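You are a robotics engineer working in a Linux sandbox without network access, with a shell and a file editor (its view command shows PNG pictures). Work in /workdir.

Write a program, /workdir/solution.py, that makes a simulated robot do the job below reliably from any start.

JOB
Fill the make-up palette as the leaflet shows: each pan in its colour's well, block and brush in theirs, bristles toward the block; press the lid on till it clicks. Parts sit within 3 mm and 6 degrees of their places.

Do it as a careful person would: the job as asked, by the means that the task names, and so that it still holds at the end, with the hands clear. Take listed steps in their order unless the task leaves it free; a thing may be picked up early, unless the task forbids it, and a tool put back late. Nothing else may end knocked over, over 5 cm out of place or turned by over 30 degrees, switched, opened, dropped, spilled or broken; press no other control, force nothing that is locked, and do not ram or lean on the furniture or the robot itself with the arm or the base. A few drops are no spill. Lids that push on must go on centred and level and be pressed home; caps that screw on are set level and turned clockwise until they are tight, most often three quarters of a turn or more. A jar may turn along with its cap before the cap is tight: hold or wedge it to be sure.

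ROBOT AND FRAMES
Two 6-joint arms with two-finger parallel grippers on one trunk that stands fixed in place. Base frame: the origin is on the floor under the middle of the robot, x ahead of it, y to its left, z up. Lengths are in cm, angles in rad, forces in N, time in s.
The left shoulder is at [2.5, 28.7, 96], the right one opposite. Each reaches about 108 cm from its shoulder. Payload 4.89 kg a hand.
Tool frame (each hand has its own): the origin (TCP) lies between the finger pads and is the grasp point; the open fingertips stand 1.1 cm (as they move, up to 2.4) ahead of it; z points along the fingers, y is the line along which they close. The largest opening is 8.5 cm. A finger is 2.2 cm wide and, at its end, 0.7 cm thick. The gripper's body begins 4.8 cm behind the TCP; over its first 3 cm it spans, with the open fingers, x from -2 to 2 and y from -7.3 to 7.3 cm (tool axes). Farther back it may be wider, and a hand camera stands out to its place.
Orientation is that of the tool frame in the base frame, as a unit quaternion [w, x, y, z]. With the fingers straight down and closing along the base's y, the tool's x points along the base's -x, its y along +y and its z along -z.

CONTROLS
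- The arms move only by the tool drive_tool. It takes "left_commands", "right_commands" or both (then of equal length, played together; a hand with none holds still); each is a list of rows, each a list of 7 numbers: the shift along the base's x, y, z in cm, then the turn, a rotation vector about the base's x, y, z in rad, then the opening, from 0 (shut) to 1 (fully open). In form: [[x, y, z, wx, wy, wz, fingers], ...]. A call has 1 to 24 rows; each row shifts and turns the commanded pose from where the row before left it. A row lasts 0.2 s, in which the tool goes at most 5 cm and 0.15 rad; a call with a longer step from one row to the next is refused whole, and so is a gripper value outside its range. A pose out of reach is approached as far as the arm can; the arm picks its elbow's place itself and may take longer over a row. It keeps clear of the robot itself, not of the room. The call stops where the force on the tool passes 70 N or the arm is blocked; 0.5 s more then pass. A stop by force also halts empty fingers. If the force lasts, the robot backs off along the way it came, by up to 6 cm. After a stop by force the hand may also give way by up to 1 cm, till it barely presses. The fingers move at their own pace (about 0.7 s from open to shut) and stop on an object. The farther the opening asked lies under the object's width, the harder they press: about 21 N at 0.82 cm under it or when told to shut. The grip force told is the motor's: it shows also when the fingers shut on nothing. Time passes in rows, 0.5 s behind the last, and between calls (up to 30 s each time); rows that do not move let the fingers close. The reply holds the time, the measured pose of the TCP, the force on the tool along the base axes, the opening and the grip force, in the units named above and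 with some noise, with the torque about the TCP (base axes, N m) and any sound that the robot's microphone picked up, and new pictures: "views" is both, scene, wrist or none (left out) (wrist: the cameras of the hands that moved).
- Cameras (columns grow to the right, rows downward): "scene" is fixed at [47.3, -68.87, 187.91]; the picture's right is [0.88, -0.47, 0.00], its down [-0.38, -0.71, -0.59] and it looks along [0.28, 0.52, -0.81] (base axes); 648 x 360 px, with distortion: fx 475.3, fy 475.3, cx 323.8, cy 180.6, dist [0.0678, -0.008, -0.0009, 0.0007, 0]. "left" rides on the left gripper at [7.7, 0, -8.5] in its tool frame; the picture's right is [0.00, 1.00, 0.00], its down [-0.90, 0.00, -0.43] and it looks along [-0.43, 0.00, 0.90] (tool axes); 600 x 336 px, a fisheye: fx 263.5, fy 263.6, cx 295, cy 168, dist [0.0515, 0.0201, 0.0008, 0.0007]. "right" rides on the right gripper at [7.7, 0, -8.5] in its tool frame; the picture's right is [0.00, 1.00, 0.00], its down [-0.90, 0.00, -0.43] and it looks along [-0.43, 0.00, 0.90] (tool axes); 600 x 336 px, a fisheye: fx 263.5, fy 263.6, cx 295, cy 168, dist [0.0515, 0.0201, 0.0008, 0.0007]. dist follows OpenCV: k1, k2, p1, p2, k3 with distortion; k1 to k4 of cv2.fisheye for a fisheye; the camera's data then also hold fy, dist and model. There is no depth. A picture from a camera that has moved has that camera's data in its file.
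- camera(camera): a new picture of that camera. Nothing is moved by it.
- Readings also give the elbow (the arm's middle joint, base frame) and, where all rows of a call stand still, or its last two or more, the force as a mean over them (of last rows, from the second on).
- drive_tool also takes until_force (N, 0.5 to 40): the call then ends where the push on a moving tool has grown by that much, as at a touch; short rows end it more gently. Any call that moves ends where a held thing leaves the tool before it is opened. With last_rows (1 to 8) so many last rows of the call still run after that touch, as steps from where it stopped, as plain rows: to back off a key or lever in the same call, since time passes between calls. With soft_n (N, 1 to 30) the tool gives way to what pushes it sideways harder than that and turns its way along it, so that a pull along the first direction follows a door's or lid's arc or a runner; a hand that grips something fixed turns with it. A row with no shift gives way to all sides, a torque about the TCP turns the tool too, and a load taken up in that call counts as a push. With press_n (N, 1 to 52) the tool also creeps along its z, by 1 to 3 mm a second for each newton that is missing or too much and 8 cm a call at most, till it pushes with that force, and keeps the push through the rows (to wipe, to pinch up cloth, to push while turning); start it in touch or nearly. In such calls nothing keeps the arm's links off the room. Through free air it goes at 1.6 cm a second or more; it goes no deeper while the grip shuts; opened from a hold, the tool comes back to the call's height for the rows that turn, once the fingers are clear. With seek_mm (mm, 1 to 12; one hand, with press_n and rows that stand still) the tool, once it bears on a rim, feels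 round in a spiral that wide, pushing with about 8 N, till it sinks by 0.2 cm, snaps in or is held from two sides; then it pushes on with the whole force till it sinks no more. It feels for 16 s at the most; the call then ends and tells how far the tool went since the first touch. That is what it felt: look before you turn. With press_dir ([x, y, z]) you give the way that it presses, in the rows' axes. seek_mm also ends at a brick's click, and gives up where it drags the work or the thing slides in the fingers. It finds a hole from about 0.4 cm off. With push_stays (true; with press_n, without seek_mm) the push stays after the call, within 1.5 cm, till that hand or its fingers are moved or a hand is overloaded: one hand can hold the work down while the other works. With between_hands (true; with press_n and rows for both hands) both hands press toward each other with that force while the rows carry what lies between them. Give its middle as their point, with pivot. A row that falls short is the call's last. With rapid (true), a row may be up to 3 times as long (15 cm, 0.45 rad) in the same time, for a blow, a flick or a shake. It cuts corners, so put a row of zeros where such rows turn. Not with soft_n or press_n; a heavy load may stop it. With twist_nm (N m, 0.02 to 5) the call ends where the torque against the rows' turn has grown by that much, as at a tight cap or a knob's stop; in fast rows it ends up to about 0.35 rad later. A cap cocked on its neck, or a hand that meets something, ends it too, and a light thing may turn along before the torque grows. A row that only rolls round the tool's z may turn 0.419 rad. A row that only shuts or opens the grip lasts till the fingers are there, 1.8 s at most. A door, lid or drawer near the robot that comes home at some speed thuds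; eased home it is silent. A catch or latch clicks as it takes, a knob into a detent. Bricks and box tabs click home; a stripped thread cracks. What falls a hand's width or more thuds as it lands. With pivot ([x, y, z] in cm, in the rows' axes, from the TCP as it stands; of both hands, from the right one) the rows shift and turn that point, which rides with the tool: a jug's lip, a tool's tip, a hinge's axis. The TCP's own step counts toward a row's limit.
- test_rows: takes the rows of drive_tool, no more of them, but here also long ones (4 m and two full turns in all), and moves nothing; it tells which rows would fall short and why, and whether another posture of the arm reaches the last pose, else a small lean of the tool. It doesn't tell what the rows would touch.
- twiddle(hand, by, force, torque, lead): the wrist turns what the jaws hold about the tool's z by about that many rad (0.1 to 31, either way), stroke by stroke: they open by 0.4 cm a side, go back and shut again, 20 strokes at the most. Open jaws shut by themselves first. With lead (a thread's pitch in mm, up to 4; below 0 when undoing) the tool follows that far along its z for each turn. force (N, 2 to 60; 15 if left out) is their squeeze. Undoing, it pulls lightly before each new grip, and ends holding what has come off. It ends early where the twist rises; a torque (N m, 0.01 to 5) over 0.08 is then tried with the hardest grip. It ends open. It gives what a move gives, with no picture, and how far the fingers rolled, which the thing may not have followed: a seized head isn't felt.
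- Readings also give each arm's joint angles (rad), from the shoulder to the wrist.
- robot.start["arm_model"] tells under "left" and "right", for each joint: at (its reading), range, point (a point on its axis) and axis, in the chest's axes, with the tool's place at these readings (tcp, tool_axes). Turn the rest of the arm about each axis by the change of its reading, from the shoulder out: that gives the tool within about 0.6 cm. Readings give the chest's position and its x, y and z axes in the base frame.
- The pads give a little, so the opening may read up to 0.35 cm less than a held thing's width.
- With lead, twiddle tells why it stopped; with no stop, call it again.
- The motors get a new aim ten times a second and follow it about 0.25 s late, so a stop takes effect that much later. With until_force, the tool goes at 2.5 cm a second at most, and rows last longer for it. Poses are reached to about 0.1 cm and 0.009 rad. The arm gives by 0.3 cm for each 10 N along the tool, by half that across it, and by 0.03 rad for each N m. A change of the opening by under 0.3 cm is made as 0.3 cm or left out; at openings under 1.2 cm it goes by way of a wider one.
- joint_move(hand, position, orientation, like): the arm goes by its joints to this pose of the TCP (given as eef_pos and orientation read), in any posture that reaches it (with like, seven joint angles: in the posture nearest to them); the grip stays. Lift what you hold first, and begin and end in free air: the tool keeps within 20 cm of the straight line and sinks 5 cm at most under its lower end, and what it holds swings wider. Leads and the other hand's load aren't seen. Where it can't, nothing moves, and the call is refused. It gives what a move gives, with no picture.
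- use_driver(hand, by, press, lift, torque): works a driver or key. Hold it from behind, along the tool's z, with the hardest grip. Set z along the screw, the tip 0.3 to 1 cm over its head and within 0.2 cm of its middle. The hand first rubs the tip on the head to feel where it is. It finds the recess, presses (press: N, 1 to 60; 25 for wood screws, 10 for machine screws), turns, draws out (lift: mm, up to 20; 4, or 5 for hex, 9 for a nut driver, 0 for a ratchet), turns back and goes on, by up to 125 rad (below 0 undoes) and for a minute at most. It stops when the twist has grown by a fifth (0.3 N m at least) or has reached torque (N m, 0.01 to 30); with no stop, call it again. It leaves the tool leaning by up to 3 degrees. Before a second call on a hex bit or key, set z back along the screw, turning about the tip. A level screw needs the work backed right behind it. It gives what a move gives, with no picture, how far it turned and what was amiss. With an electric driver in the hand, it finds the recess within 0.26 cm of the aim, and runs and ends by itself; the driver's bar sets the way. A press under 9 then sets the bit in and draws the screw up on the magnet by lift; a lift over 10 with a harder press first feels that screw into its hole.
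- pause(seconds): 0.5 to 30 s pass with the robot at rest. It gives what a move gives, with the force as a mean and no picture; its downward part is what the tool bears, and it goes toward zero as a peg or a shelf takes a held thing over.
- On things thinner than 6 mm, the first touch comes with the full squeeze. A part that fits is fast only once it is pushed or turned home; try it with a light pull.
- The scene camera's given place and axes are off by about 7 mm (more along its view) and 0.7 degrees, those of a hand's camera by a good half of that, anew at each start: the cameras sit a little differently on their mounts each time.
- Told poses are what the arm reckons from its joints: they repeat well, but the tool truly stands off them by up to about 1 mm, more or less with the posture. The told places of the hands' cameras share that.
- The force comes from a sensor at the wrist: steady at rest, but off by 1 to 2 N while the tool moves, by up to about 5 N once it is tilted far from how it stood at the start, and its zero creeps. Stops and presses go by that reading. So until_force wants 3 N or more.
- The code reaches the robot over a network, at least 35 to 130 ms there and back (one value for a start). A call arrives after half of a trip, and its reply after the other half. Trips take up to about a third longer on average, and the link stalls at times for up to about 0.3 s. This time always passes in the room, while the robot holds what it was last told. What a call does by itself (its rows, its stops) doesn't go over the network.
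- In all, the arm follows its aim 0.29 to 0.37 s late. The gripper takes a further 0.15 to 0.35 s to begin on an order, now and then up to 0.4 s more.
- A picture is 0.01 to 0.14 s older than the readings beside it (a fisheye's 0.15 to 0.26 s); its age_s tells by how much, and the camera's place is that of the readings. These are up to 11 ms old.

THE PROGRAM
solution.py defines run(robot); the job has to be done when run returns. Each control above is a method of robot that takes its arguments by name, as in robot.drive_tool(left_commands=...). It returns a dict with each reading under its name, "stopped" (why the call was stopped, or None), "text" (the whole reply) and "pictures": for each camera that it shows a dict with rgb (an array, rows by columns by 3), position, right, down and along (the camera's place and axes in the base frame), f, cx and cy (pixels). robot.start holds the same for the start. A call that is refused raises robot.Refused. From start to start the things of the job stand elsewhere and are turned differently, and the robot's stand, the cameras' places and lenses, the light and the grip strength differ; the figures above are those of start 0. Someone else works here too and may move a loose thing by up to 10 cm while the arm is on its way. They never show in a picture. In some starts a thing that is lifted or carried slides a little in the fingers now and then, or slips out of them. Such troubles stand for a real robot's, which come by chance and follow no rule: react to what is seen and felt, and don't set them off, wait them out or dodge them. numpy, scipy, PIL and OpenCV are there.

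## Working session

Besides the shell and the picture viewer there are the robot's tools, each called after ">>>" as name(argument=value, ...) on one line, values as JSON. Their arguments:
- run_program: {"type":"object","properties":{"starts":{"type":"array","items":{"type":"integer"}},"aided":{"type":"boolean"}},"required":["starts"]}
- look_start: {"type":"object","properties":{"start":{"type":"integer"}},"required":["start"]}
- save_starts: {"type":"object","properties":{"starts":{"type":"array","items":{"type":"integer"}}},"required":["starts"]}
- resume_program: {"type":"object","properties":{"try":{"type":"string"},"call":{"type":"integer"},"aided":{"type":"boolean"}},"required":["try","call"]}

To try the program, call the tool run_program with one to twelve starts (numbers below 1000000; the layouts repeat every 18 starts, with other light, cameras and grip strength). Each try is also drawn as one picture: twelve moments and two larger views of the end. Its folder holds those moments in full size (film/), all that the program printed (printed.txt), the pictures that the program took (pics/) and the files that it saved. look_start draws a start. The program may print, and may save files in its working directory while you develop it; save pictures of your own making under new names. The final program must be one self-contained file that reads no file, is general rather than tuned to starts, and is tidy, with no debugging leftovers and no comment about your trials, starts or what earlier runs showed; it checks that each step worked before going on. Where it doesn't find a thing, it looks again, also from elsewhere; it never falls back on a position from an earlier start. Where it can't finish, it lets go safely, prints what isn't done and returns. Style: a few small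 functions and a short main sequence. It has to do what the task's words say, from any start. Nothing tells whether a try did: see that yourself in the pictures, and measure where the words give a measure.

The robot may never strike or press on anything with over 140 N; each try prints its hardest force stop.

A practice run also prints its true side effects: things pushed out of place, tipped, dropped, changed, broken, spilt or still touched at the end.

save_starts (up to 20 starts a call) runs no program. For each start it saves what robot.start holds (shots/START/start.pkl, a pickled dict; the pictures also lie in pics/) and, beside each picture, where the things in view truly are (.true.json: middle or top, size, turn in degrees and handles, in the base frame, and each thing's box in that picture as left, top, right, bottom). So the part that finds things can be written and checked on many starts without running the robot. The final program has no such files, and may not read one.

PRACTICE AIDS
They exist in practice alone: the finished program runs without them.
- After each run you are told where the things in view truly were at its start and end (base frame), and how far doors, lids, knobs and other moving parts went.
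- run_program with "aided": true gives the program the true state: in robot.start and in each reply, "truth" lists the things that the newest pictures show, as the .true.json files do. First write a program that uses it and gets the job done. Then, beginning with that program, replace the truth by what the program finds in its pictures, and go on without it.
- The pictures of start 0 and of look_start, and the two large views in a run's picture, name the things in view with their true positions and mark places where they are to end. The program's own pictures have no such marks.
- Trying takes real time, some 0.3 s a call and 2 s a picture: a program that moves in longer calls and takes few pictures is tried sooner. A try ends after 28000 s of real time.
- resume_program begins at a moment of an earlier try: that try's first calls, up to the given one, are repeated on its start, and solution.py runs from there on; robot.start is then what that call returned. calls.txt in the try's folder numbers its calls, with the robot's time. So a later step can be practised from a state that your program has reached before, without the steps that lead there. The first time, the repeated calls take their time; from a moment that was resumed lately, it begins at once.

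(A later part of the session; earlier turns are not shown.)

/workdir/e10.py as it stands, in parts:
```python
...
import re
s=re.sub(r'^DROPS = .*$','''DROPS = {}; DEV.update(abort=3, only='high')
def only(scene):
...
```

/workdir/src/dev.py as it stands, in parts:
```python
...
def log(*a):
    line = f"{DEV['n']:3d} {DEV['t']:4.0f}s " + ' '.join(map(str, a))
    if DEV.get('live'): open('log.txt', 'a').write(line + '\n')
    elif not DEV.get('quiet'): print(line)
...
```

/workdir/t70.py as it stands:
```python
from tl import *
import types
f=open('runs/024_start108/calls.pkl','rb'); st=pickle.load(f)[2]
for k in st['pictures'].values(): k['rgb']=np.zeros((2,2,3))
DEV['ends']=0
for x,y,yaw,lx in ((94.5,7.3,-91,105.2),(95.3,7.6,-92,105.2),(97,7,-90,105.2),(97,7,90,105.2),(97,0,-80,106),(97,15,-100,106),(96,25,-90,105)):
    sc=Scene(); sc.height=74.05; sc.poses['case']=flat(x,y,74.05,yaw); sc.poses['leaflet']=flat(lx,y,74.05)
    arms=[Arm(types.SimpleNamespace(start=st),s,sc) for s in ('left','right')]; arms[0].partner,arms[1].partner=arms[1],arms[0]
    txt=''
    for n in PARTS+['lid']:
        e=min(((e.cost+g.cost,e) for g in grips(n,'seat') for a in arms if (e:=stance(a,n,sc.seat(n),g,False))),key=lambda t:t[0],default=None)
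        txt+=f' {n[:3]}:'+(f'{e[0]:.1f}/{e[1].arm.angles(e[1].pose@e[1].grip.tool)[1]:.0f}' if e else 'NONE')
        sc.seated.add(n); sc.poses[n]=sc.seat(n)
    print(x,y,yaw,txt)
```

```bash
cd /workdir; for f in runs/030*/log.txt; do echo == $f; grep -E 'NOTE|MOVE|down|narrow|deeper| gap |held| in \[|TROUBLE|part brush|aim|keep leaf' $f | cut -c1-150; done
```

```text
== runs/030_start114/log.txt
 15   38s TROUBLE the left camera could not be tuned
 42  113s keep leaflet 0.54 [100.21   6.97  74.1 ] yaw 0.0 lean 0 
 42  113s  part brush 0.80 [104.3  -17.91  74.1 ] yaw -82.0 lean 0 E[-0.15 -0.    0.1 ] -0
 42  113s MOVE brush  R29/86>30c12.7[tw-20 ro15] relay
 43  148s  part brush 0.51 [104.21 -18.16  74.1 ] yaw -82.1 lean 0 E[-0.24 -0.25  0.1 ] -0
 43  148s  aim [ 0.24 -0.12  0.  ] [ 0.   0.  -0.1] room 0.59
 45  152s  down [ 0.01  0.01 -0.01] [-0.   0.3  0. ] False [0.2, 0.1, 0.7]
 46  154s  gap 0.0 35.6 [0.0, 0.0, 2.4]
 48  156s TROUBLE the fingers did not get round the brush
 58  189s keep leaflet 0.54 [100.24   6.94  74.1 ] yaw 0.0 lean 0 
 58  189s  part brush 0.25 [102.86 -17.82  74.1 ] yaw -94.3 lean 0 E[-0.22 -0.12  0.2 ] 89 tilt90
 63  230s MOVE brush  R41/66>30c9.1[tw-20 ro0] relay
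 64  238s  part brush 0.36 [102.73 -18.06  74.1 ] yaw -94.3 lean 0 E[-0.35 -0.36  0.2 ] 89 tilt90
 64  238s  aim [ 0.32 -0.21  0.27] [ 0.  -0.7 -0.3] room 0.90
 66  242s  down [0.06 0.01 0.07] [-0.2  0.   0. ] False [0.5, -0.3, 0.7]
 67  244s  gap 1.19 43.6 [0.5, -0.1, 0.6]
 68  248s  held 0.83 [-0.03 -0.03 -0.  ] [ 0.   1.2 -0. ] E[-0.43 -0.22  0.19] -165 tilt91 gap 1.19
 69  253s  in [0.   0.05 0.04] [ 0.5 -0.4 -0.3] True [0.9, 0.1, 1.4]
 71  256s MOVE brush  L10/-60>30c3.3w ROLL-58
 73  264s  part brush 0.41 [64.52 -9.02 74.1 ] yaw -150.0 lean 0 E[0.07 0.03 0.2 ] 90 tilt90
 73  264s  aim [-0.6   0.01  0.  ] [0.  0.  0.1] room 0.81
 75  268s  down [-0.03 -0.02 -0.02] [0.1 0.  0.1] False [-0.1, 0.4, 0.8]
 76  271s  gap 7.21 44.0 [-0.3, 0.4, 0.9]
 78  277s  held 0.89 [ 0.07 -0.02 -0.02] [-0.   0.   0.3] E[0.28 0.01 0.09] 1 tilt22 gap 7.21
 79  282s  in [ 0.07 -0.07  0.03] [ 0.4  0.1 -0.1] True [5.0, 1.0, -1.5]
 81  286s MOVE brush  L20/-60>-0c1.2
 83  292s  part brush 0.47 [64.39 -9.2  74.1 ] yaw -60.2 lean 0 E[ 0.24 -0.06  0.1 ] -0
 83  292s  aim [0.1 0.4 0. ] [-0.  -0.  -0.1] room 0.90
 85  296s  down [-0.06 -0.01  0.05] [-0.2 -0.2  0.4] False [-0.6, -0.3, 0.8]
 86  298s  gap 1.0 43.8 [-0.5, -0.2, 0.9]
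 87  302s  held 1.00 [ 0.02 -0.08 -0.  ] [0.  0.3 0. ] E[ 0.24 -0.04  0.08] -0 tilt1 gap 1.0
 89  306s  in [0.02 0.01 0.82] [ 0.4 -0.   0.2] True [-1.0, -1.0, 1.7]
 91  313s  in [0.01 0.   0.04] [-0.3 -0.2 -0.2] True [-1.4, 0.3, 1.5]
== runs/030_start6/log.txt
 28   78s keep leaflet 0.52 [100.44   6.86  74.15] yaw 0.0 lean 0 
 28   78s  part brush 0.77 [104.6  -18.07  74.15] yaw -82.2 lean 0 E[ 0.14 -0.16  0.15] -0
 28   78s MOVE brush  R34/88>29c13.0[tw-20 ro15] relay
 29  112s  part brush 0.51 [104.43 -18.43  74.15] yaw -81.9 lean 0 E[-0.02 -0.52  0.15] 0
 29  112s  aim [ 0.33 -0.22  0.  ] [0.  0.  0.3] room 0.58
 31  116s  down [0.05 0.07 0.07] [ 0.1 -0.3 -0.1] False [-0.9, 0.3, 2.3]
 32  118s  gap 1.08 33.6 [-0.6, 0.8, 4.2]
 33  122s  held 0.78 [-0.1   0.15  0.01] [-0.   0.   0.1] E[-0.19 -0.32  0.14] -5 tilt11 gap 1.04
 34  126s  in [ 0.04 -0.08  0.09] [-0.   0.  -0.2] True [-0.3, 0.7, 1.7]
 36  130s MOVE brush  L20/-151>-1c1.6
 39  140s  part brush 0.49 [63.24 -8.67 74.15] yaw -148.0 lean 0 E[0.21 0.05 0.15] -0
 39  140s  aim [-0.49 -0.27  0.  ] [0.  0.  3.4] room 0.90
 41  144s  down [0.   0.02 0.02] [ 0.1 -0.1 -0.3] False [-0.8, 2.3, -0.3]
 42  145s  gap 1.0 34.0 [-1.3, 1.6, -0.3]
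 44  152s  held 1.00 [0.22 0.01 0.01] [-0.   0.1 -0. ] E[0.16 0.08 0.19] -0 tilt1 gap 1.0
 46  155s  in [-0.    0.04  0.92] [-0.3 -0.  -0.1] True [0.3, -1.8, 0.9]
 46  155s  held 1.00 [0.37 0.01 0.01] [-0.  -0.3 -0. ] E[ 0.51 -0.03  1.18] -0 tilt1 gap 1.0
 48  158s  in [-0.04  0.    0.74] [ 0.2 -0.3  0. ] True [0.0, -2.0, 0.8]
 50  166s  in [ 0.04  0.02 -0.04] [-0.2  0.2 -0.1] True [0.9, -1.0, 1.1]
== runs/030_start60/log.txt
 28   78s keep leaflet 0.55 [100.18   7.06  74.03] yaw 0.0 lean 0 
 28   78s  part brush 0.78 [104.57 -18.08  74.03] yaw -82.1 lean 0 E[ 0.12 -0.07  0.03] -0
 28   78s MOVE brush  R34/88>29c13.0[tw-20 ro15] relay
 29  112s  part brush 0.49 [104.51 -18.26  74.03] yaw -82.3 lean 0 E[ 0.06 -0.25  0.03] -0
 29  112s  aim [ 0.17 -0.08  0.  ] [ 0.   0.  -0.2] room 0.58
 31  116s  down [0.09 0.   0.02] [-0.1  0.2  0. ] False [1.4, -0.4, 0.4]
 32  117s  gap 1.04 38.9 [2.4, -0.3, 2.7]
 33  121s  held 0.92 [-0.17  0.1   0.01] [-0.   0.9  0. ] E[-0.05 -0.18 -0.02] -3 tilt5 gap 1.04
 34  126s  in [ 0.14  0.02 -0.01] [ 0.2 -0.3 -0. ] True [0.4, -0.5, 0.9]
 36  129s MOVE brush  L20/-151>-1c1.6
 39  140s  part brush 0.68 [62.72 -8.93 74.03] yaw -150.1 lean 0 E[-0.13  0.02  0.03] -0
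 39  140s  aim [-0.16 -0.2   0.  ] [0.  0.  1.4] room 0.90
 41  144s  down [0.04 0.04 0.11] [ 0.3 -0.5  0.2] False [-0.1, 0.3, 0.0]
 42  145s  gap 1.0 38.4 [-0.4, 0.5, 0.1]
 44  152s  held 1.00 [-0.04  0.03 -0.  ] [-0.   0.7 -0. ] E[-0.06  0.01 -0.01] -0 gap 1.0
 46  155s  in [-0.04  0.01  0.82] [-0.  -0.  -0.3] True [1.3, -0.2, 1.1]
 48  163s  in [ 0.01 -0.01  0.05] [-0.   0.1  0.3] True [0.9, 0.5, 1.6]
== runs/030_start96/log.txt
 28   80s keep leaflet 0.52 [100.4    6.96  74.05] yaw 0.0 lean 0 
 28   80s  part brush 0.78 [104.46 -18.03  74.05] yaw -82.0 lean 0 E[ 0.01 -0.01  0.05] 0
 28   80s MOVE brush  R34/88>28c13.0[tw-20 ro15] relay
 29  114s  part brush 0.51 [104.4  -18.35  74.05] yaw -82.0 lean 0 E[-0.05 -0.34  0.05] 0
 29  114s  aim [ 0.31 -0.1   0.  ] [0. 0. 0.] room 0.58
 31  118s  down [-0.03  0.03 -0.02] [ 0.2  0.2 -0.1] False [0.7, -0.2, 0.4]
 32  120s  gap 1.04 43.2 [0.8, -0.4, 2.7]
 33  124s  held 0.83 [-0.14  0.09  0.01] [-0.   0.6  0. ] E[-0.15 -0.27  0.02] -4 tilt10 gap 1.04
 34  128s  in [ 0.11 -0.04  0.07] [ 0.4 -0.5  0.2] True [1.2, -0.3, 1.3]
 36  132s MOVE brush  L20/-152>-2c1.6
 39  142s  part brush 0.68 [63.25 -8.97 74.05] yaw -148.8 lean 0 E[ 0.11 -0.04  0.05] 0
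 39  142s  aim [-0.46 -0.11  0.  ] [0.  0.  2.7] room 0.90
 41  146s  down [-0.03 -0.03 -0.03] [0.2 0.1 0.1] False [0.1, 1.2, -0.3]
 42  148s  gap 1.01 42.8 [0.1, 1.3, -0.3]
 44  155s  held 1.00 [0.22 0.04 0.01] [-0.  -0.1 -0. ] E[0.15 0.06 0.06] -0 gap 1.01
 46  159s  in [-0.06  0.    0.86] [-0.2 -0.3 -0.3] True [-0.4, -1.2, 2.1]
 48  166s  in [0.08 0.01 0.06] [0.1 0.1 0.2] True [0.1, -0.9, 2.1]
```

```bash
cd /workdir; sed -i "s/^DROPS = .*/DROPS = {}; DEV.update(abort=14)/" src/dev.py; python3 mk.py; time python3 t70.py; grep -h "palette case" -r runs/0[12]*/printed.txt | head -3; python3 - <<'E'
import glob,re
for f in sorted(glob.glob('/workdir/runs/0[12]*/log.txt')):
    L=[l for l in open(f) if re.match(r'\s*\d+\s+\d+s case ',l)]
    P=[tuple(map(float,re.findall(r'-?\d+\.\d*',l)[2:4])) for l in L if float(l.split()[4])>.7] if all(len(l.split())>4 and l.split()[4][0].isdigit() for l in L) else []
    if len(P)>1: print(f[14:-8],P)
E
```

```text
1685 lines
94.5 7.3 -91  bla:1.2/30 bro:1.1/25 bei:0.7/20 whi:0.6/15 pin:0.4/15 red:0.6/10 ora:0.5/10 yel:0.4/5 pur:0.2/5 blu:0.4/0 tea:0.3/0 gre:0.3/0 bru:1.0/20 blo:2.7/30 lid:1.9/35
95.3 7.6 -92  bla:1.2/30 bro:1.1/25 bei:0.7/20 whi:0.7/20 pin:0.5/20 red:0.7/15 ora:0.5/10 yel:0.4/5 pur:0.2/5 blu:0.5/5 tea:0.3/0 gre:0.3/0 bru:1.0/20 blo:3.0/35 lid:2.4/15
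97 7 -90  bla:1.9/40 bro:1.5/30 bei:1.1/25 whi:0.7/20 pin:0.8/25 red:0.8/20 ora:0.7/15 yel:0.5/10 pur:0.3/10 blu:0.6/10 tea:0.5/5 gre:0.3/0 bru:1.0/20 blo:3.4/40 lid:2.5/20
97 7 90  bla:0.2/5 bro:0.6/10 bei:0.7/15 whi:0.7/15 pin:0.4/15 red:0.8/20 ora:1.1/25 yel:1.1/25 pur:0.8/25 blu:1.5/30 tea:2.2/40 gre:2.2/40 bru:0.8/20 blo:1.0/5 lid:2.5/20
97 0 -80  bla:1.5/35 bro:NONE bei:1.9/35 whi:1.2/25 pin:0.8/25 red:1.1/25 ora:0.8/20 yel:0.7/15 pur:0.2/10 blu:0.6/15 tea:0.6/10 gre:0.5/5 bru:0.9/20 blo:2.6/30 lid:2.8/25
97 15 -100  bla:0.8/25 bro:0.7/20 bei:0.7/20 whi:0.7/20 pin:0.3/15 red:0.5/10 ora:0.5/10 yel:0.5/10 pur:0.1/5 blu:0.3/0 tea:0.3/0 gre:0.3/0 bru:0.9/20 blo:2.3/25 lid:2.2/10
96 25 -90  bla:0.3/15 bro:0.6/15 bei:0.5/10 whi:0.5/10 pin:0.1/5 red:0.4/5 ora:0.3/0 yel:0.3/0 pur:0.0/0 blu:0.3/0 tea:0.3/0 gre:0.3/0 bru:0.9/20 blo:1.6/20 lid:0.8/15
014_start19 [(87.29, 0.68), (87.32, 0.7), (87.3, 0.71), (87.28, 0.68), (87.31, 0.69)]
014_start22 [(88.21, 22.36), (88.15, 22.36), (88.2, 22.37), (91.91, 21.98), (93.12, 22.07)]
014_start23 [(93.1, 13.75), (90.98, 11.5)]
017_start39 [(88.79, 13.16), (86.54, 11.19)]
017_start40 [(87.58, 22.25), (84.56, 22.37)]
017_start44 [(92.76, 13.74), (91.65, 8.14)]
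017_start46 [(88.22, 17.7), (86.04, 19.83)]
018_start66 [(86.72, 13.41), (87.53, 8.74)]
021_start58 [(87.69, 22.37), (90.3, 23.94)]
024_start101 [(88.09, 24.21), (88.44, 19.22)]
024_start107 [(93.29, 9.84), (90.75, 11.33)]
025_start0 [(94.55, 7.32), (90.56, 4.48)]
028_start111 [(88.59, 13.25), (87.87, 10.36)]
real	0m11.373s
user	0m11.271s
sys	0m0.087s
```

>>> run_program(starts=[128,129,130,131,132,133,134,135,136,137,138,139], aided=false)

```text
start 128: the program ran to its end; ended at 757 s after 250 calls; force stops 0; side effects: none; picture: runs/031_start128/film.png
truly, at the start (base frame, cm): palette case middle [88.0, 10.4, 75.0], turned 89.0 degrees; white pan middle [86.0, -18.5, 75.0], turned 9.0 degrees; beige pan middle [80.8, 46.8, 74.6], turned -88.0 degrees; brown pan middle [81.5, -18.7, 75.0], turned -88.0 degrees; black pan middle [86.9, 39.8, 75.0], turned -103.0 degrees; yellow pan middle [75.3, 39.8, 75.0], turned -87.0 degrees; orange pan middle [76.7, -24.1, 74.6], turned -91.0 degrees; red pan middle [88.7, 26.4, 74.6], turned 24.0 degrees; pink pan middle [81.1, -9.2, 75.0], turned -100.0 degrees; green pan middle [99.8, -14.2, 74.6], turned -121.0 degrees; teal pan middle [77.3, 34.4, 75.0], turned -57.0 degrees; blue pan middle [70.7, 46.2, 74.6], turned 53.0 degrees; purple pan middle [75.3, -9.2, 75.0], turned -91.0 degrees; blending block middle [100.4, 37.7, 74.8], turned 101.0 degrees; lip brush middle [92.4, -8.8, 75.0], turned -40.0 degrees; palette lid middle [69.5, 13.8, 75.9], turned -87.0 degrees
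truly, at the end (base frame, cm): palette case middle [88.0, 10.5, 75.0], turned 89.0 degrees; white pan middle [83.5, 1.2, 75.4], turned 179.0 degrees; beige pan middle [83.6, 5.6, 75.4], turned 179.0 degrees; brown pan middle [83.7, 10.0, 75.4], turned -91.0 degrees; black pan middle [83.8, 14.3, 75.4], turned -91.0 degrees; yellow pan middle [87.8, 1.0, 75.4], turned -91.0 degrees; orange pan middle [87.9, 5.5, 75.4], turned -91.0 degrees; red pan middle [88.0, 9.8, 75.4], turned 179.0 degrees; pink pan middle [88.1, 14.3, 75.4], turned -91.0 degrees; green pan middle [92.2, 1.0, 75.4], turned 179.0 degrees; teal pan middle [92.4, 5.4, 75.4], turned -91.0 degrees; blue pan middle [92.5, 9.7, 75.4], turned -1.0 degrees; purple pan middle [92.5, 14.1, 75.4], turned -92.0 degrees; blending block middle [84.4, 19.1, 75.5], turned 179.0 degrees; lip brush middle [90.7, 19.0, 75.8], turned 88.0 degrees; palette lid middle [88.0, 10.5, 76.7], turned -91.0 degrees
Once more: the beige slipped out.
Once more: the left hand was stopped: stopped in row 14 (left hand): the held thing left the tool; the commanded pose is now the measured one.
The palette is filled and shut.

start 129: the program ran to its end; ended at 900 s after 305 calls; force stops 0; side effects: none; picture: runs/031_start129/film.png
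truly, at the start (base frame, cm): palette case middle [88.6, 13.0, 75.0], turned -93.0 degrees; white pan middle [74.7, -14.0, 75.0], turned -77.0 degrees; beige pan middle [81.7, 49.1, 74.6], turned -172.0 degrees; brown pan middle [84.8, -23.4, 74.6], turned 154.0 degrees; black pan middle [84.8, 39.4, 75.0], turned -136.0 degrees; yellow pan middle [73.6, 41.5, 75.0], turned 19.0 degrees; orange pan middle [78.9, -25.8, 74.6], turned 45.0 degrees; red pan middle [86.9, 33.2, 75.0], turned -81.0 degrees; pink pan middle [81.1, -9.2, 75.0], turned -100.0 degrees; green pan middle [96.8, -3.7, 74.6], turned -150.0 degrees; teal pan middle [81.1, 33.2, 75.0], turned -89.0 degrees; blue pan middle [75.3, 33.2, 75.0], turned -78.0 degrees; purple pan middle [75.3, -9.2, 75.0], turned -91.0 degrees; blending block middle [92.3, 31.1, 75.1], turned 90.0 degrees; lip brush middle [97.5, -12.1, 74.6], turned 175.0 degrees; palette lid middle [68.4, 13.5, 75.9], turned -83.0 degrees
truly, at the end (base frame, cm): palette case middle [86.7, 12.6, 75.0], turned -95.0 degrees; white pan middle [91.9, 21.6, 75.4], turned -95.0 degrees; beige pan middle [91.5, 17.2, 75.4], turned 175.0 degrees; brown pan middle [91.1, 12.8, 75.4], turned 85.0 degrees; black pan middle [90.7, 8.5, 75.4], turned 175.0 degrees; yellow pan middle [87.5, 22.0, 75.4], turned -5.0 degrees; orange pan middle [87.1, 17.6, 75.4], turned 85.0 degrees; red pan middle [86.7, 13.2, 75.4], turned -95.0 degrees; pink pan middle [86.4, 8.9, 75.4], turned -95.0 degrees; green pan middle [83.1, 22.3, 75.4], turned -95.0 degrees; teal pan middle [82.7, 18.0, 75.4], turned -95.0 degrees; blue pan middle [82.4, 13.6, 75.4], turned -95.0 degrees; purple pan middle [82.0, 9.2, 75.4], turned -95.0 degrees; blending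 block middle [89.7, 3.8, 75.5], turned 85.0 degrees; lip brush middle [83.7, 4.3, 75.8], turned -95.0 degrees; palette lid middle [86.7, 12.6, 76.7], turned -95.0 degrees
Once more: the left camera could not be tuned.
Once more: the left hand was stopped: stopped in row 8 (left hand): the held thing left the tool; the commanded pose is now the measured one.
Once more: the left hand was stopped: stopped in row 10 (left hand): the held thing left the tool; the commanded pose is now the measured one.
The palette is filled and shut.

start 130: the program ran to its end; ended at 585 s after 218 calls; force stops 0; side effects: none; picture: runs/031_start130/film.png
truly, at the start (base frame, cm): palette case middle [87.6, 22.3, 75.0], turned -88.0 degrees; white pan middle [86.8, -10.7, 75.0], turned 13.0 degrees; beige pan middle [81.1, 49.8, 75.0], turned -90.0 degrees; brown pan middle [77.4, -11.6, 75.6], turned 176.0 degrees; black pan middle [84.4, 56.8, 74.6], turned -49.0 degrees; yellow pan middle [73.8, 50.9, 75.0], turned 49.0 degrees; orange pan middle [88.7, -0.2, 75.0], turned -113.0 degrees; red pan middle [89.8, 41.1, 75.0], turned -88.0 degrees; pink pan middle [80.2, -4.9, 75.0], turned -10.0 degrees; green pan middle [101.9, -4.3, 74.6], turned -73.0 degrees; teal pan middle [81.1, 43.2, 75.0], turned -89.0 degrees; blue pan middle [75.0, 41.0, 75.0], turned -81.0 degrees; purple pan middle [80.2, -10.6, 75.0], turned -2.0 degrees; blending block middle [92.7, 47.4, 75.1], turned -175.0 degrees; lip brush middle [83.3, 5.8, 75.0], turned 84.0 degrees; palette lid middle [67.8, 24.6, 75.9], turned -90.0 degrees
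truly, at the end (base frame, cm): palette case middle [87.8, 22.8, 75.0], turned -88.0 degrees; white pan middle [91.8, 32.3, 75.4], turned 2.0 degrees; beige pan middle [92.0, 27.9, 75.4], turned -88.0 degrees; brown pan middle [92.1, 23.5, 75.4], turned -178.0 degrees; black pan middle [92.2, 19.1, 75.4], turned 2.0 degrees; yellow pan middle [87.5, 32.2, 75.4], turned -89.0 degrees; orange pan middle [87.6, 27.8, 75.4], turned -88.0 degrees; red pan middle [87.8, 23.4, 75.4], turned -178.0 degrees; pink pan middle [87.9, 19.0, 75.4], turned 2.0 degrees; green pan middle [83.1, 32.0, 75.4], turned 2.0 degrees; teal pan middle [83.2, 27.7, 75.4], turned -88.0 degrees; blue pan middle [83.4, 23.2, 75.4], turned -178.0 degrees; purple pan middle [83.5, 18.8, 75.4], turned 2.0 degrees; blending block middle [91.8, 14.4, 75.5], turned -178.0 degrees; lip brush middle [85.9, 14.1, 75.8], turned -88.0 degrees; palette lid middle [87.8, 22.8, 76.7], turned -88.0 degrees
The palette is filled and shut.

start 131: the program ran to its end; ended at 513 s after 197 calls; force stops 0; side effects: none; picture: runs/031_start131/film.png
truly, at the start (base frame, cm): palette case middle [93.2, 13.9, 75.0], turned -86.0 degrees; white pan middle [85.5, -15.3, 75.0], turned -71.0 degrees; beige pan middle [86.3, 41.6, 75.0], turned 32.0 degrees; brown pan middle [80.5, -25.7, 74.6], turned 165.0 degrees; black pan middle [91.3, 39.8, 75.0], turned -103.0 degrees; yellow pan middle [76.3, 48.9, 74.6], turned -178.0 degrees; orange pan middle [80.3, -16.7, 75.0], turned -160.0 degrees; red pan middle [91.2, 33.2, 75.0], turned -81.0 degrees; pink pan middle [86.1, -9.2, 75.0], turned -100.0 degrees; green pan middle [91.9, -9.2, 75.0], turned -79.0 degrees; teal pan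 middle [86.1, 32.7, 75.0], turned -30.0 degrees; blue pan middle [79.6, 33.3, 75.0], turned -78.0 degrees; purple pan middle [80.3, -9.2, 75.0], turned -91.0 degrees; blending block middle [106.9, 37.1, 74.8], turned 167.0 degrees; lip brush middle [98.0, -8.7, 75.0], turned -163.0 degrees; palette lid middle [73.8, 12.9, 75.9], turned -94.0 degrees
truly, at the end (base frame, cm): palette case middle [93.1, 14.3, 75.0], turned -86.0 degrees; white pan middle [96.9, 23.9, 75.4], turned 4.0 degrees; beige pan middle [97.2, 19.5, 75.4], turned 94.0 degrees; brown pan middle [97.5, 15.1, 75.4], turned -176.0 degrees; black pan middle [97.8, 10.7, 75.4], turned -86.0 degrees; yellow pan middle [92.5, 23.6, 75.4], turned -176.0 degrees; orange pan middle [92.9, 19.2, 75.4], turned -86.0 degrees; red pan middle [93.1, 14.8, 75.4], turned -86.0 degrees; pink pan middle [93.4, 10.4, 75.4], turned -86.0 degrees; green pan middle [88.2, 23.3, 75.4], turned -86.0 degrees; teal pan middle [88.5, 19.0, 75.4], turned 4.0 degrees; blue pan middle [88.7, 14.6, 75.4], turned -86.0 degrees; purple pan middle [89.0, 10.2, 75.4], turned -86.0 degrees; blending block middle [97.4, 5.9, 75.5], turned -177.0 degrees; lip brush middle [91.4, 5.5, 75.8], turned -86.0 degrees; palette lid middle [93.1, 14.3, 76.7], turned -86.0 degrees
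The palette is filled and shut.

start 132: the program ran to its end; ended at 573 s after 210 calls; force stops 0; side effects: none; picture: runs/031_start132/film.png
truly, at the start (base frame, cm): palette case middle [86.8, 5.8, 75.0], turned -91.0 degrees; white pan middle [75.3, -20.8, 75.0], turned -77.0 degrees; beige pan middle [74.0, 34.0, 75.0], turned -38.0 degrees; brown pan middle [78.0, -27.4, 74.6], turned -106.0 degrees; black pan middle [86.9, 34.8, 75.0], turned -103.0 degrees; yellow pan middle [71.6, 41.9, 74.6], turned 33.0 degrees; orange pan middle [82.7, -21.9, 75.0], turned 124.0 degrees; red pan middle [86.9, 28.2, 75.0], turned -81.0 degrees; pink pan middle [81.1, -14.2, 75.0], turned -100.0 degrees; green pan middle [97.1, -13.3, 74.6], turned 88.0 degrees; teal pan middle [81.1, 28.2, 75.0], turned -89.0 degrees; blue pan middle [75.3, 28.2, 75.0], turned -78.0 degrees; purple pan middle [75.3, -14.2, 75.0], turned -91.0 degrees; blending block middle [98.8, 33.0, 74.8], turned 63.0 degrees; lip brush middle [104.6, -19.0, 74.6], turned -172.0 degrees; palette lid middle [69.3, 9.4, 75.9], turned -88.0 degrees
truly, at the end (base frame, cm): palette case middle [87.0, 6.5, 75.0], turned -93.0 degrees; white pan middle [91.8, 15.6, 75.4], turned -93.0 degrees; beige pan middle [91.6, 11.2, 75.4], turned 177.0 degrees; brown pan middle [91.3, 6.8, 75.4], turned -3.0 degrees; black pan middle [91.1, 2.4, 75.4], turned -93.0 degrees; yellow pan middle [87.4, 15.8, 75.4], turned 87.0 degrees; orange pan middle [87.2, 11.4, 75.4], turned 87.0 degrees; red pan middle [87.0, 7.1, 75.4], turned -93.0 degrees; pink pan middle [86.8, 2.7, 75.4], turned -93.0 degrees; green pan middle [83.1, 16.1, 75.4], turned 87.0 degrees; teal pan middle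 [82.9, 11.7, 75.4], turned -93.0 degrees; blue pan middle [82.6, 7.3, 75.4], turned -93.0 degrees; purple pan middle [82.4, 2.9, 75.4], turned -93.0 degrees; blending block middle [90.3, -2.3, 75.5], turned 87.0 degrees; lip brush middle [84.3, -2.0, 75.8], turned -93.0 degrees; palette lid middle [87.0, 6.5, 76.7], turned -93.0 degrees
The palette is filled and shut.

start 133: the program ran to its end; ended at 540 s after 198 calls; force stops 0; side effects: none; picture: runs/031_start133/film.png
truly, at the start (base frame, cm): palette case middle [88.4, 14.6, 75.0], turned -90.0 degrees; white pan middle [83.7, -20.2, 74.6], turned -47.0 degrees; beige pan middle [80.4, 52.3, 74.6], turned -169.0 degrees; brown pan middle [80.0, -11.7, 75.0], turned -74.0 degrees; black pan middle [85.1, 44.4, 75.0], turned -1.0 degrees; yellow pan middle [75.3, 44.8, 75.0], turned -87.0 degrees; orange pan middle [85.8, -11.5, 75.0], turned -92.0 degrees; red pan middle [86.9, 38.2, 75.0], turned -81.0 degrees; pink pan middle [79.8, -5.1, 75.0], turned -98.0 degrees; green pan middle [85.6, -4.9, 75.0], turned -77.0 degrees; teal pan middle [81.1, 38.2, 75.0], turned -89.0 degrees; blue pan middle [73.5, 37.6, 75.0], turned -83.0 degrees; purple pan middle [74.0, -5.3, 75.0], turned -89.0 degrees; blending block middle [91.8, 41.5, 75.1], turned -84.0 degrees; lip brush middle [90.6, -7.9, 75.0], turned -4.0 degrees; palette lid middle [69.9, 18.8, 75.9], turned -92.0 degrees
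truly, at the end (base frame, cm): palette case middle [88.7, 15.6, 75.0], turned -90.0 degrees; white pan middle [93.1, 24.9, 75.4], turned 0.0 degrees; beige pan middle [93.1, 20.5, 75.4], turned 90.0 degrees; brown pan middle [93.1, 16.1, 75.4], turned -90.0 degrees; black pan middle [93.1, 11.7, 75.4], turned 0.0 degrees; yellow pan middle [88.7, 24.9, 75.4], turned -90.0 degrees; orange pan middle [88.7, 20.5, 75.4], turned -90.0 degrees; red pan middle [88.7, 16.1, 75.4], turned -90.0 degrees; pink pan middle [88.7, 11.8, 75.4], turned -90.0 degrees; green pan middle [84.4, 25.0, 75.4], turned -90.0 degrees; teal pan middle [84.4, 20.6, 75.4], turned -90.0 degrees; blue pan middle [84.3, 16.1, 75.4], turned -90.0 degrees; purple pan middle [84.3, 11.8, 75.4], turned -90.0 degrees; blending block middle [92.4, 7.0, 75.5], turned -90.0 degrees; lip brush middle [86.5, 6.9, 75.8], turned -90.0 degrees; palette lid middle [88.7, 15.6, 76.7], turned -90.0 degrees
The palette is filled and shut.

start 134: the program ran to its end; ended at 526 s after 205 calls; force stops 0; side effects: none; picture: runs/031_start134/film.png
truly, at the start (base frame, cm): palette case middle [93.4, 14.2, 75.0], turned -90.0 degrees; white pan middle [82.6, -23.9, 74.6], turned 49.0 degrees; beige pan middle [79.2, 48.8, 74.6], turned 93.0 degrees; brown pan middle [79.7, -13.6, 75.0], turned -108.0 degrees; black pan middle [90.4, 46.9, 74.6], turned 76.0 degrees; yellow pan middle [87.0, 40.7, 75.0], turned -98.0 degrees; orange pan middle [89.3, -24.4, 74.6], turned 124.0 degrees; red pan middle [97.1, 31.1, 75.0], turned -14.0 degrees; pink pan middle [86.1, -9.2, 75.0], turned -100.0 degrees; green pan middle [91.9, -9.2, 75.0], turned -79.0 degrees; teal pan middle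 [92.7, 42.4, 75.0], turned 93.0 degrees; blue pan middle [80.3, 33.2, 75.0], turned -78.0 degrees; purple pan middle [80.3, -9.2, 75.0], turned -91.0 degrees; blending block middle [104.5, 38.2, 74.8], turned -167.0 degrees; lip brush middle [96.8, -12.3, 75.0], turned -6.0 degrees; palette lid middle [74.3, 11.5, 75.9], turned -83.0 degrees
truly, at the end (base frame, cm): palette case middle [93.4, 14.9, 75.0], turned -90.0 degrees; white pan middle [97.8, 24.2, 75.4], turned 90.0 degrees; beige pan middle [97.8, 19.8, 75.4], turned 90.0 degrees; brown pan middle [97.8, 15.4, 75.4], turned -90.0 degrees; black pan middle [97.8, 11.0, 75.4], turned 0.0 degrees; yellow pan middle [93.5, 24.2, 75.4], turned -90.0 degrees; orange pan middle [93.5, 19.8, 75.4], turned -180.0 degrees; red pan middle [93.5, 15.4, 75.4], turned 0.0 degrees; pink pan middle [93.4, 11.0, 75.4], turned -90.0 degrees; green pan middle [89.1, 24.2, 75.4], turned -90.0 degrees; teal pan middle [89.1, 19.8, 75.4], turned 0.0 degrees; blue pan middle [89.1, 15.4, 75.4], turned -90.0 degrees; purple pan middle [89.1, 11.1, 75.4], turned -90.0 degrees; blending block middle [97.3, 6.2, 75.5], turned -179.0 degrees; lip brush middle [91.3, 6.3, 75.8], turned -90.0 degrees; palette lid middle [93.4, 14.9, 76.7], turned -90.0 degrees
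The palette is filled and shut.

start 135: the program ran to its end; ended at 572 s after 207 calls; force stops 0; side effects: none; picture: runs/031_start135/film.png
truly, at the start (base frame, cm): palette case middle [92.5, 6.0, 75.0], turned -93.0 degrees; white pan middle [90.1, -27.6, 74.6], turned -68.0 degrees; beige pan middle [86.1, 34.8, 75.0], turned -90.0 degrees; brown pan middle [84.6, -29.8, 74.6], turned 28.0 degrees; black pan middle [91.9, 34.8, 75.0], turned -103.0 degrees; yellow pan middle [86.1, 42.1, 74.6], turned -49.0 degrees; orange pan middle [90.5, -19.8, 75.0], turned -109.0 degrees; red pan middle [91.9, 28.2, 75.0], turned -81.0 degrees; pink pan middle [86.1, -14.2, 75.0], turned -100.0 degrees; green pan middle [91.9, -14.2, 75.0], turned -79.0 degrees; teal pan middle [86.4, 26.3, 75.0], turned -167.0 degrees; blue pan middle [79.6, 25.8, 75.0], turned -95.0 degrees; purple pan middle [80.3, -14.2, 75.0], turned -91.0 degrees; blending block middle [96.8, 31.5, 75.1], turned -84.0 degrees; lip brush middle [96.8, -17.3, 75.0], turned -6.0 degrees; palette lid middle [74.2, 5.4, 75.9], turned 93.0 degrees
truly, at the end (base frame, cm): palette case middle [92.7, 6.0, 75.0], turned -93.0 degrees; white pan middle [97.5, 15.1, 75.4], turned 87.0 degrees; beige pan middle [97.3, 10.7, 75.4], turned -93.0 degrees; brown pan middle [97.1, 6.4, 75.4], turned 87.0 degrees; black pan middle [96.8, 2.0, 75.4], turned -93.0 degrees; yellow pan middle [93.2, 15.4, 75.4], turned -3.0 degrees; orange pan middle [93.0, 11.0, 75.4], turned -93.0 degrees; red pan middle [92.7, 6.6, 75.4], turned -94.0 degrees; pink pan middle [92.5, 2.2, 75.4], turned -93.0 degrees; green pan middle [88.8, 15.6, 75.4], turned -93.0 degrees; teal pan middle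 [88.6, 11.2, 75.4], turned -93.0 degrees; blue pan middle [88.3, 6.8, 75.4], turned -3.0 degrees; purple pan middle [88.1, 2.5, 75.4], turned -93.0 degrees; blending block middle [96.0, -2.8, 75.5], turned -93.0 degrees; lip brush middle [89.9, -2.5, 75.8], turned -93.0 degrees; palette lid middle [92.7, 6.0, 76.7], turned 87.0 degrees
The palette is filled and shut.

start 136: the program ran to its end; ended at 503 s after 192 calls; force stops 0; side effects: none; picture: runs/031_start136/film.png
truly, at the start (base frame, cm): palette case middle [88.4, 17.8, 75.0], turned -94.0 degrees; white pan middle [74.8, -12.3, 75.0], turned -73.0 degrees; beige pan middle [77.6, 46.2, 75.0], turned 149.0 degrees; brown pan middle [78.4, -20.5, 74.6], turned 14.0 degrees; black pan middle [87.1, 52.2, 74.6], turned -45.0 degrees; yellow pan middle [81.5, 53.5, 74.6], turned -118.0 degrees; orange pan middle [84.4, -18.2, 74.6], turned 104.0 degrees; red pan middle [86.9, 38.2, 75.0], turned -81.0 degrees; pink pan middle [80.2, -5.3, 75.0], turned -96.0 degrees; green pan middle [92.1, -8.2, 75.0], turned -114.0 degrees; teal pan middle [79.2, 40.2, 75.0], turned -27.0 degrees; blue pan middle [73.7, 40.8, 75.0], turned 166.0 degrees; purple pan middle [74.4, -5.7, 75.0], turned -87.0 degrees; blending block middle [91.8, 41.5, 75.1], turned -84.0 degrees; lip brush middle [93.9, 2.2, 74.6], turned 80.0 degrees; palette lid middle [69.2, 15.7, 75.9], turned -94.0 degrees
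truly, at the end (base frame, cm): palette case middle [88.8, 18.2, 75.0], turned -94.0 degrees; white pan middle [93.8, 27.2, 75.4], turned -94.0 degrees; beige pan middle [93.5, 22.8, 75.4], turned 86.0 degrees; brown pan middle [93.2, 18.4, 75.4], turned 86.0 degrees; black pan middle [92.8, 14.0, 75.4], turned -4.0 degrees; yellow pan middle [89.5, 27.5, 75.4], turned 176.0 degrees; orange pan middle [89.2, 23.1, 75.4], turned 176.0 degrees; red pan middle [88.8, 18.7, 75.4], turned -94.0 degrees; pink pan middle [88.5, 14.3, 75.4], turned -94.0 degrees; green pan middle [85.1, 27.8, 75.4], turned -94.0 degrees; teal pan middle [84.8, 23.4, 75.4], turned -4.0 degrees; blue pan middle [84.5, 19.1, 75.4], turned 176.0 degrees; purple pan middle [84.1, 14.7, 75.4], turned -94.0 degrees; blending block middle [91.9, 9.3, 75.5], turned -94.0 degrees; lip brush middle [85.9, 9.7, 75.8], turned -94.0 degrees; palette lid middle [88.8, 18.2, 76.7], turned -94.0 degrees
The palette is filled and shut.

start 137: the program ran to its end; ended at 519 s after 192 calls; force stops 0; side effects: none; picture: runs/031_start137/film.png
truly, at the start (base frame, cm): palette case middle [88.2, 24.6, 75.0], turned -89.0 degrees; white pan middle [78.0, -8.2, 75.0], turned -149.0 degrees; beige pan middle [79.1, 58.5, 74.6], turned 41.0 degrees; brown pan middle [74.6, -15.5, 74.6], turned -76.0 degrees; black pan middle [85.7, 50.0, 75.0], turned -102.0 degrees; yellow pan middle [74.1, 49.9, 75.0], turned -86.0 degrees; orange pan middle [86.5, -13.8, 74.6], turned 168.0 degrees; red pan middle [85.8, 43.4, 75.0], turned -81.0 degrees; pink pan middle [81.1, 0.8, 75.0], turned -100.0 degrees; green pan middle [91.6, -2.1, 75.0], turned 6.0 degrees; teal pan middle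 [79.7, 44.3, 75.0], turned -6.0 degrees; blue pan middle [72.4, 45.2, 75.0], turned -74.0 degrees; purple pan middle [75.3, 0.8, 75.0], turned -91.0 degrees; blending block middle [101.8, 48.1, 74.8], turned 77.0 degrees; lip brush middle [96.3, -0.5, 74.6], turned -2.0 degrees; palette lid middle [70.5, 19.8, 75.9], turned -91.0 degrees
truly, at the end (base frame, cm): palette case middle [88.2, 25.3, 75.0], turned -91.0 degrees; white pan middle [92.7, 34.7, 75.4], turned -91.0 degrees; beige pan middle [92.6, 30.2, 75.4], turned -1.0 degrees; brown pan middle [92.6, 25.9, 75.4], turned -91.0 degrees; black pan middle [92.5, 21.5, 75.4], turned -91.0 degrees; yellow pan middle [88.3, 34.7, 75.4], turned 179.0 degrees; orange pan middle [88.3, 30.3, 75.4], turned 179.0 degrees; red pan middle [88.2, 25.9, 75.4], turned -90.0 degrees; pink pan middle [88.2, 21.5, 75.4], turned -91.0 degrees; green pan middle [83.9, 34.8, 75.4], turned 0.0 degrees; teal pan middle [83.9, 30.4, 75.4], turned -1.0 degrees; blue pan middle [83.8, 25.9, 75.4], turned -91.0 degrees; purple pan middle [83.8, 21.5, 75.4], turned -91.0 degrees; blending block middle [91.9, 16.7, 75.5], turned 89.0 degrees; lip brush middle [85.8, 16.7, 75.8], turned -91.0 degrees; palette lid middle [88.2, 25.3, 76.7], turned -91.0 degrees
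The palette is filled and shut.

start 138: the program ran to its end; ended at 569 s after 211 calls; force stops 0; side effects: none; picture: runs/031_start138/film.png
truly, at the start (base frame, cm): palette case middle [86.8, 13.7, 75.0], turned -92.0 degrees; white pan middle [75.3, -15.8, 75.0], turned -77.0 degrees; beige pan middle [81.0, 37.8, 75.0], turned -100.0 degrees; brown pan middle [85.8, -25.1, 74.6], turned -70.0 degrees; black pan middle [85.6, 41.4, 75.0], turned -168.0 degrees; yellow pan middle [81.1, 49.9, 74.6], turned 109.0 degrees; orange pan middle [82.1, -17.2, 75.0], turned 97.0 degrees; red pan middle [86.9, 33.2, 75.0], turned -81.0 degrees; pink pan middle [81.1, -9.2, 75.0], turned -100.0 degrees; green pan middle [88.6, -13.3, 75.0], turned 106.0 degrees; teal pan middle [81.1, 33.2, 75.0], turned -89.0 degrees; blue pan middle [74.2, 31.9, 75.0], turned 5.0 degrees; purple pan middle [75.3, -9.2, 75.0], turned -91.0 degrees; blending block middle [91.8, 36.5, 75.1], turned -84.0 degrees; lip brush middle [96.6, -8.3, 74.6], turned 5.0 degrees; palette lid middle [68.8, 14.0, 75.9], turned -89.0 degrees
truly, at the end (base frame, cm): palette case middle [86.9, 14.0, 75.0], turned -92.0 degrees; white pan middle [91.7, 23.2, 75.4], turned -92.0 degrees; beige pan middle [91.5, 18.9, 75.4], turned 178.0 degrees; brown pan middle [91.3, 14.5, 75.4], turned -2.0 degrees; black pan middle [91.2, 10.1, 75.4], turned -92.0 degrees; yellow pan middle [87.3, 23.4, 75.4], turned 88.0 degrees; orange pan middle [87.1, 19.0, 75.4], turned 178.0 degrees; red pan middle [87.0, 14.6, 75.4], turned -92.0 degrees; pink pan middle [86.8, 10.3, 75.4], turned -92.0 degrees; green pan middle [82.9, 23.6, 75.4], turned 178.0 degrees; teal pan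 middle [82.7, 19.2, 75.4], turned -92.0 degrees; blue pan middle [82.6, 14.8, 75.4], turned -2.0 degrees; purple pan middle [82.4, 10.4, 75.4], turned -92.0 degrees; blending block middle [90.4, 5.4, 75.5], turned -92.0 degrees; lip brush middle [84.3, 5.6, 75.8], turned -92.0 degrees; palette lid middle [86.9, 14.0, 76.7], turned -92.0 degrees
Once more: the lid is not where it was.
The palette is filled and shut.

start 139: the program ran to its end; ended at 557 s after 202 calls; force stops 0; side effects: none; picture: runs/031_start139/film.png
truly, at the start (base frame, cm): palette case middle [90.0, 6.8, 75.0], turned -90.0 degrees; white pan middle [80.7, -29.6, 74.6], turned -120.0 degrees; beige pan middle [73.7, 41.4, 74.6], turned -12.0 degrees; brown pan middle [81.1, -20.8, 75.0], turned -76.0 degrees; black pan middle [86.9, 34.8, 75.0], turned -103.0 degrees; yellow pan middle [82.0, 42.2, 74.6], turned 139.0 degrees; orange pan middle [75.0, -23.2, 75.0], turned -107.0 degrees; red pan middle [86.1, 25.6, 75.0], turned 158.0 degrees; pink pan middle [81.1, -14.2, 75.0], turned -100.0 degrees; green pan middle [86.9, -14.2, 75.0], turned -79.0 degrees; teal pan middle [78.2, 27.1, 75.0], turned 149.0 degrees; blue pan middle [73.4, 28.5, 75.0], turned -80.0 degrees; purple pan middle [75.3, -14.2, 75.0], turned -91.0 degrees; blending block middle [91.8, 31.5, 75.1], turned -84.0 degrees; lip brush middle [91.8, -17.3, 75.0], turned -6.0 degrees; palette lid middle [68.7, 5.4, 75.9], turned -85.0 degrees
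truly, at the end (base frame, cm): palette case middle [90.3, 7.2, 75.0], turned -90.0 degrees; white pan middle [94.7, 16.5, 75.4], turned -90.0 degrees; beige pan middle [94.7, 12.1, 75.4], turned -90.0 degrees; brown pan middle [94.7, 7.8, 75.4], turned 0.0 degrees; black pan middle [94.7, 3.3, 75.4], turned -90.0 degrees; yellow pan middle [90.3, 16.5, 75.4], turned 90.0 degrees; orange pan middle [90.3, 12.1, 75.4], turned 0.0 degrees; red pan middle [90.3, 7.7, 75.4], turned -90.0 degrees; pink pan middle [90.3, 3.4, 75.4], turned -90.0 degrees; green pan middle [85.9, 16.6, 75.4], turned -90.0 degrees; teal pan middle [85.9, 12.1, 75.4], turned 90.0 degrees; blue pan middle [85.9, 7.8, 75.4], turned -90.0 degrees; purple pan middle [85.9, 3.4, 75.4], turned -90.0 degrees; blending block middle [94.1, -1.4, 75.5], turned -90.0 degrees; lip brush middle [87.9, -1.5, 75.8], turned -90.0 degrees; palette lid middle [90.3, 7.2, 76.7], turned -90.0 degrees
Once more: the lid is not where it was.
The palette is filled and shut.
```

```bash
cd /workdir; python3 lg.py '031*' '!|relay|down|sits| g[^12]|h0\.[0-5]|end' | cut -c1-230
```

```text
== runs/031_start128/log.txt
 [survey] sits* beige 0.55 0.46 20.5 sits* block 0.87 0.88 6.0
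50 163s beige  L0/93>-1c0.8 g2.79 h0.67/-0.04 !beige slipped out [survey] sits* block 0.90 0.85 6.4
94 298s red  L25/-66>-2c2.5 g2.79 !left hand was stopped: stopped in row 14 (left hand): held thing left  [survey] sits* block 0.86 0.88 5.7 -red
116 385s red  L-0/-68>-32c2.2 relay g2.79 i0.19
187 588s green  R25/57>-1c1.4 g2.79 i0.08
197 614s brush  R5/50>149c3.2 relay g0.99 i0.01
205 637s brush  L20/-31>-1c0.8 g0.99 i0.87 i0.13
217 669s block  L20/-59>-31c4.4[tw20 ro0] relay g3.63 h0.49/-0.51 i0.03
225 692s block  L0/-31>-1c0.9 g3.51 i0.05 sits* block 0.88 0.26 2.3
237 723s lid  L0/-87>-91c0.8 g0.99 case:0.75/-0.01,0.03 i0.32 i0.25 !HEARD snap press0.12
end 247 750s
== runs/031_start129/log.txt
 !left camera could not be tuned [survey]
130 349s purple  L0/-1>-4c0.2 g2.8 !left hand was stopped: stopped in row 8 (left hand): held thing left t [survey] -purple
152 432s purple  L-0/-93>-34c2.0 relay g2.8 i-0.02
161 485s purple  L0/-34>-4c0.1 g2.8 !left hand was stopped: stopped in row 10 (left hand): held thing left  [survey] sits* purple 1.00 0.66 13.7 -purple
195 592s purple  L-3/88>-34c4.1 relay g2.8 i-0.01
239 726s green  R35/30>85c2.1 g2.8 i0.51 i0.4 i0.39 i0.59 i0.37 i0.11
262 792s brush  R15/-5>55c5.6w relay g7.2 i-0.02
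280 837s block  L5/0>-5c3.8 g3.48 h0.63/0.05 i0.1
294 872s lid  L0/-83>-95c0.8 i0.16 !HEARD snap press0.05
end 302 893s
== runs/031_start130/log.txt
40 138s brown  L54/-2>-27c6.3 relay -brown -purple
41 146s brown  L39/-2>-27c6.5 relay -brown -purple brown:0.89/0.32,-0.01 h0.44/-0.02 i-0.03
150 407s green  R35/17>32c3.5 relay -green green:0.43/0.56,-0.36
154 420s green  R10/16>32c2.2 relay i0.
162 439s green  L0/-58>2c0.5 i0.45 i0.07
174 468s brush  L0/-6>-148c3.2 relay g0.99 h1.00/-0.46 i0.02
182 491s brush  R20/32>2c1.1 g0.99 i0.88 i0.12
194 522s block  L-0/5>2c1.0 g3.53 h0.68/0.22 i0.08
207 558s lid  L0/-89>-88c0.9 g0.99 i0.22 !HEARD snap press0.11
end 215 579s
== runs/031_start131/log.txt
144 377s green  L35/11>4c2.0 i0.43 i0.06
155 405s brush  L40/-53>-26c7.0[tw20 ro0] relay -brush brush:0.96/0.39,-0.06 g1.01 h0.62/0. i0.01
172 446s block  L30/-13>4c2.8 g3.47 h0.90/0.3 i0.07
184 478s lid  L10/-94>-87c1.0 g1.01 i0.33 i0.26 !HEARD snap press0.13
end 194 506s
== runs/031_start132/log.txt
28 76s black  L10/-12>-2c0.4 down0.12 i0.34 i0.04
128 358s blue  L0/12>-2c0.4 -teal down0.11 i0.48 i0.04
151 413s green  R20/-3>-3c0.9 i0.39 i0.06
163 445s brush  R34/88>27c13.0[tw-20 ro15] relay g1.09 i0.08
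185 505s block  L15/-27>-3c1.4 g3.51 i0.08
197 537s lid  L0/-89>-93c0.8 g1.01 i0.28 i0.26 !HEARD snap press0.11
end 207 565s
== runs/031_start133/log.txt
149 407s green  L5/11>-0c0.6 g2.8 i0.44 i0.08
160 434s brush  R20/86>-0c1.4 g0.99 i0.9 i0.08
172 466s block  L10/6>-0c1.2 g3.51 i0.04 sits* beige 0.92 0.15 4.7
185 503s lid  L0/-92>-90c0.8 g0.99 i0.25 i0.25 !HEARD snap press0.14
end 195 533s
== runs/031_start134/log.txt
95 261s orange  R0/34>31c2.2 relay i0.
156 403s green  L35/12>1c2.0 i0.46 i0.07
179 458s block  L20/13>0c1.7 g3.47 i0.33 i0.08
194 498s lid  L10/-83>-90c1.0 g1.01 i0.17 !HEARD snap press0.04
end 202 519s
== runs/031_start135/log.txt
38 134s brown  R-0/28>57c2.6 relay -white i0.03
57 184s beige  L15/-1>-3c0.7 down0.11 i0.05
66 204s white  R0/-88>57c4.0[tw-20 ro0] relay h0.53/-0.2 i-0.
161 450s green  R35/11>-3c1.9 case:0.97/0.07,-0.28 i0.49 i0.12
183 507s block  L30/5>-3c2.7 g3.51 case:0.79/-0.04,0.29 h0.90/0.26 i0.21
196 542s lid  L30/-87>-93c1.9 g1.01 i0.13 !HEARD snap press-0.01
end 204 565s
== runs/031_start136/log.txt
87 244s orange  L25/-76>-4c1.3 down0.11 i0.43 i0.1
138 361s green  L25/-24>-4c1.1 down0.11 i0.5 i0.07
149 388s brush  L20/-9>-154c4.0 relay g0.99 i0.06
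158 413s brush  R20/26>-4c1.1 g0.99 i0.08
168 439s block  L5/6>-4c1.1 g3.5 i0.07
181 474s lid  L0/-94>-94c0.8 g0.99 i0.2 !HEARD snap press-0.02
end 189 496s
== runs/031_start137/log.txt
139 378s green  L20/7>-0c0.9 -brush i0.51 i0.09
150 406s brush  L30/-2>-31c9.0w relay g7.2 i0.04
158 429s brush  L20/59>-1c1.4 g0.99 i0.86 i0.08
169 457s block  L15/-13>-1c1.4 g3.56 i0.08
181 490s lid  L0/-91>-91c0.9 g0.99 i0.19 !HEARD snap press0.06
end 189 512s
== runs/031_start138/log.txt
40 139s brown  R0/20>28c2.1 relay i-0.01
148 392s green  L30/-74>-2c1.7 i0.09
157 413s brush  R25/5>-62c7.0w relay g7.2 i0.04
175 460s block  L5/6>-2c1.1 g3.43 h0.66/0.1 i0.06
188 496s lid  L0/-89>-92c0.8 lid:0.28/-0.31,-0.2 lid:0.44/0.51,-0.28 !lid is not where it was [survey]
199 533s lid  L0/-89>-92c0.8 g1.01 i0.2 !HEARD snap press0.06
end 208 562s
== runs/031_start139/log.txt
41 143s brown  L25/-75>0c1.4 h0.17/0. i0.66 i0.06
141 384s green  R30/11>0c1.6 i0.45 i0.06
153 415s brush  R20/84>-0c1.4 g0.99 i0.83 i0.05
164 443s block  L20/6>0c1.7 g3.52 i0.11
177 478s lid  L5/-85>-90c0.8 lid:0.15/0.54,0.37 lid:0.28/-0.07,-0.06 !lid is not where it was [survey]
188 515s lid  L5/-85>-90c0.8 g0.99 i0.31 i0.31 !HEARD snap press0.2
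end 199 550s
```

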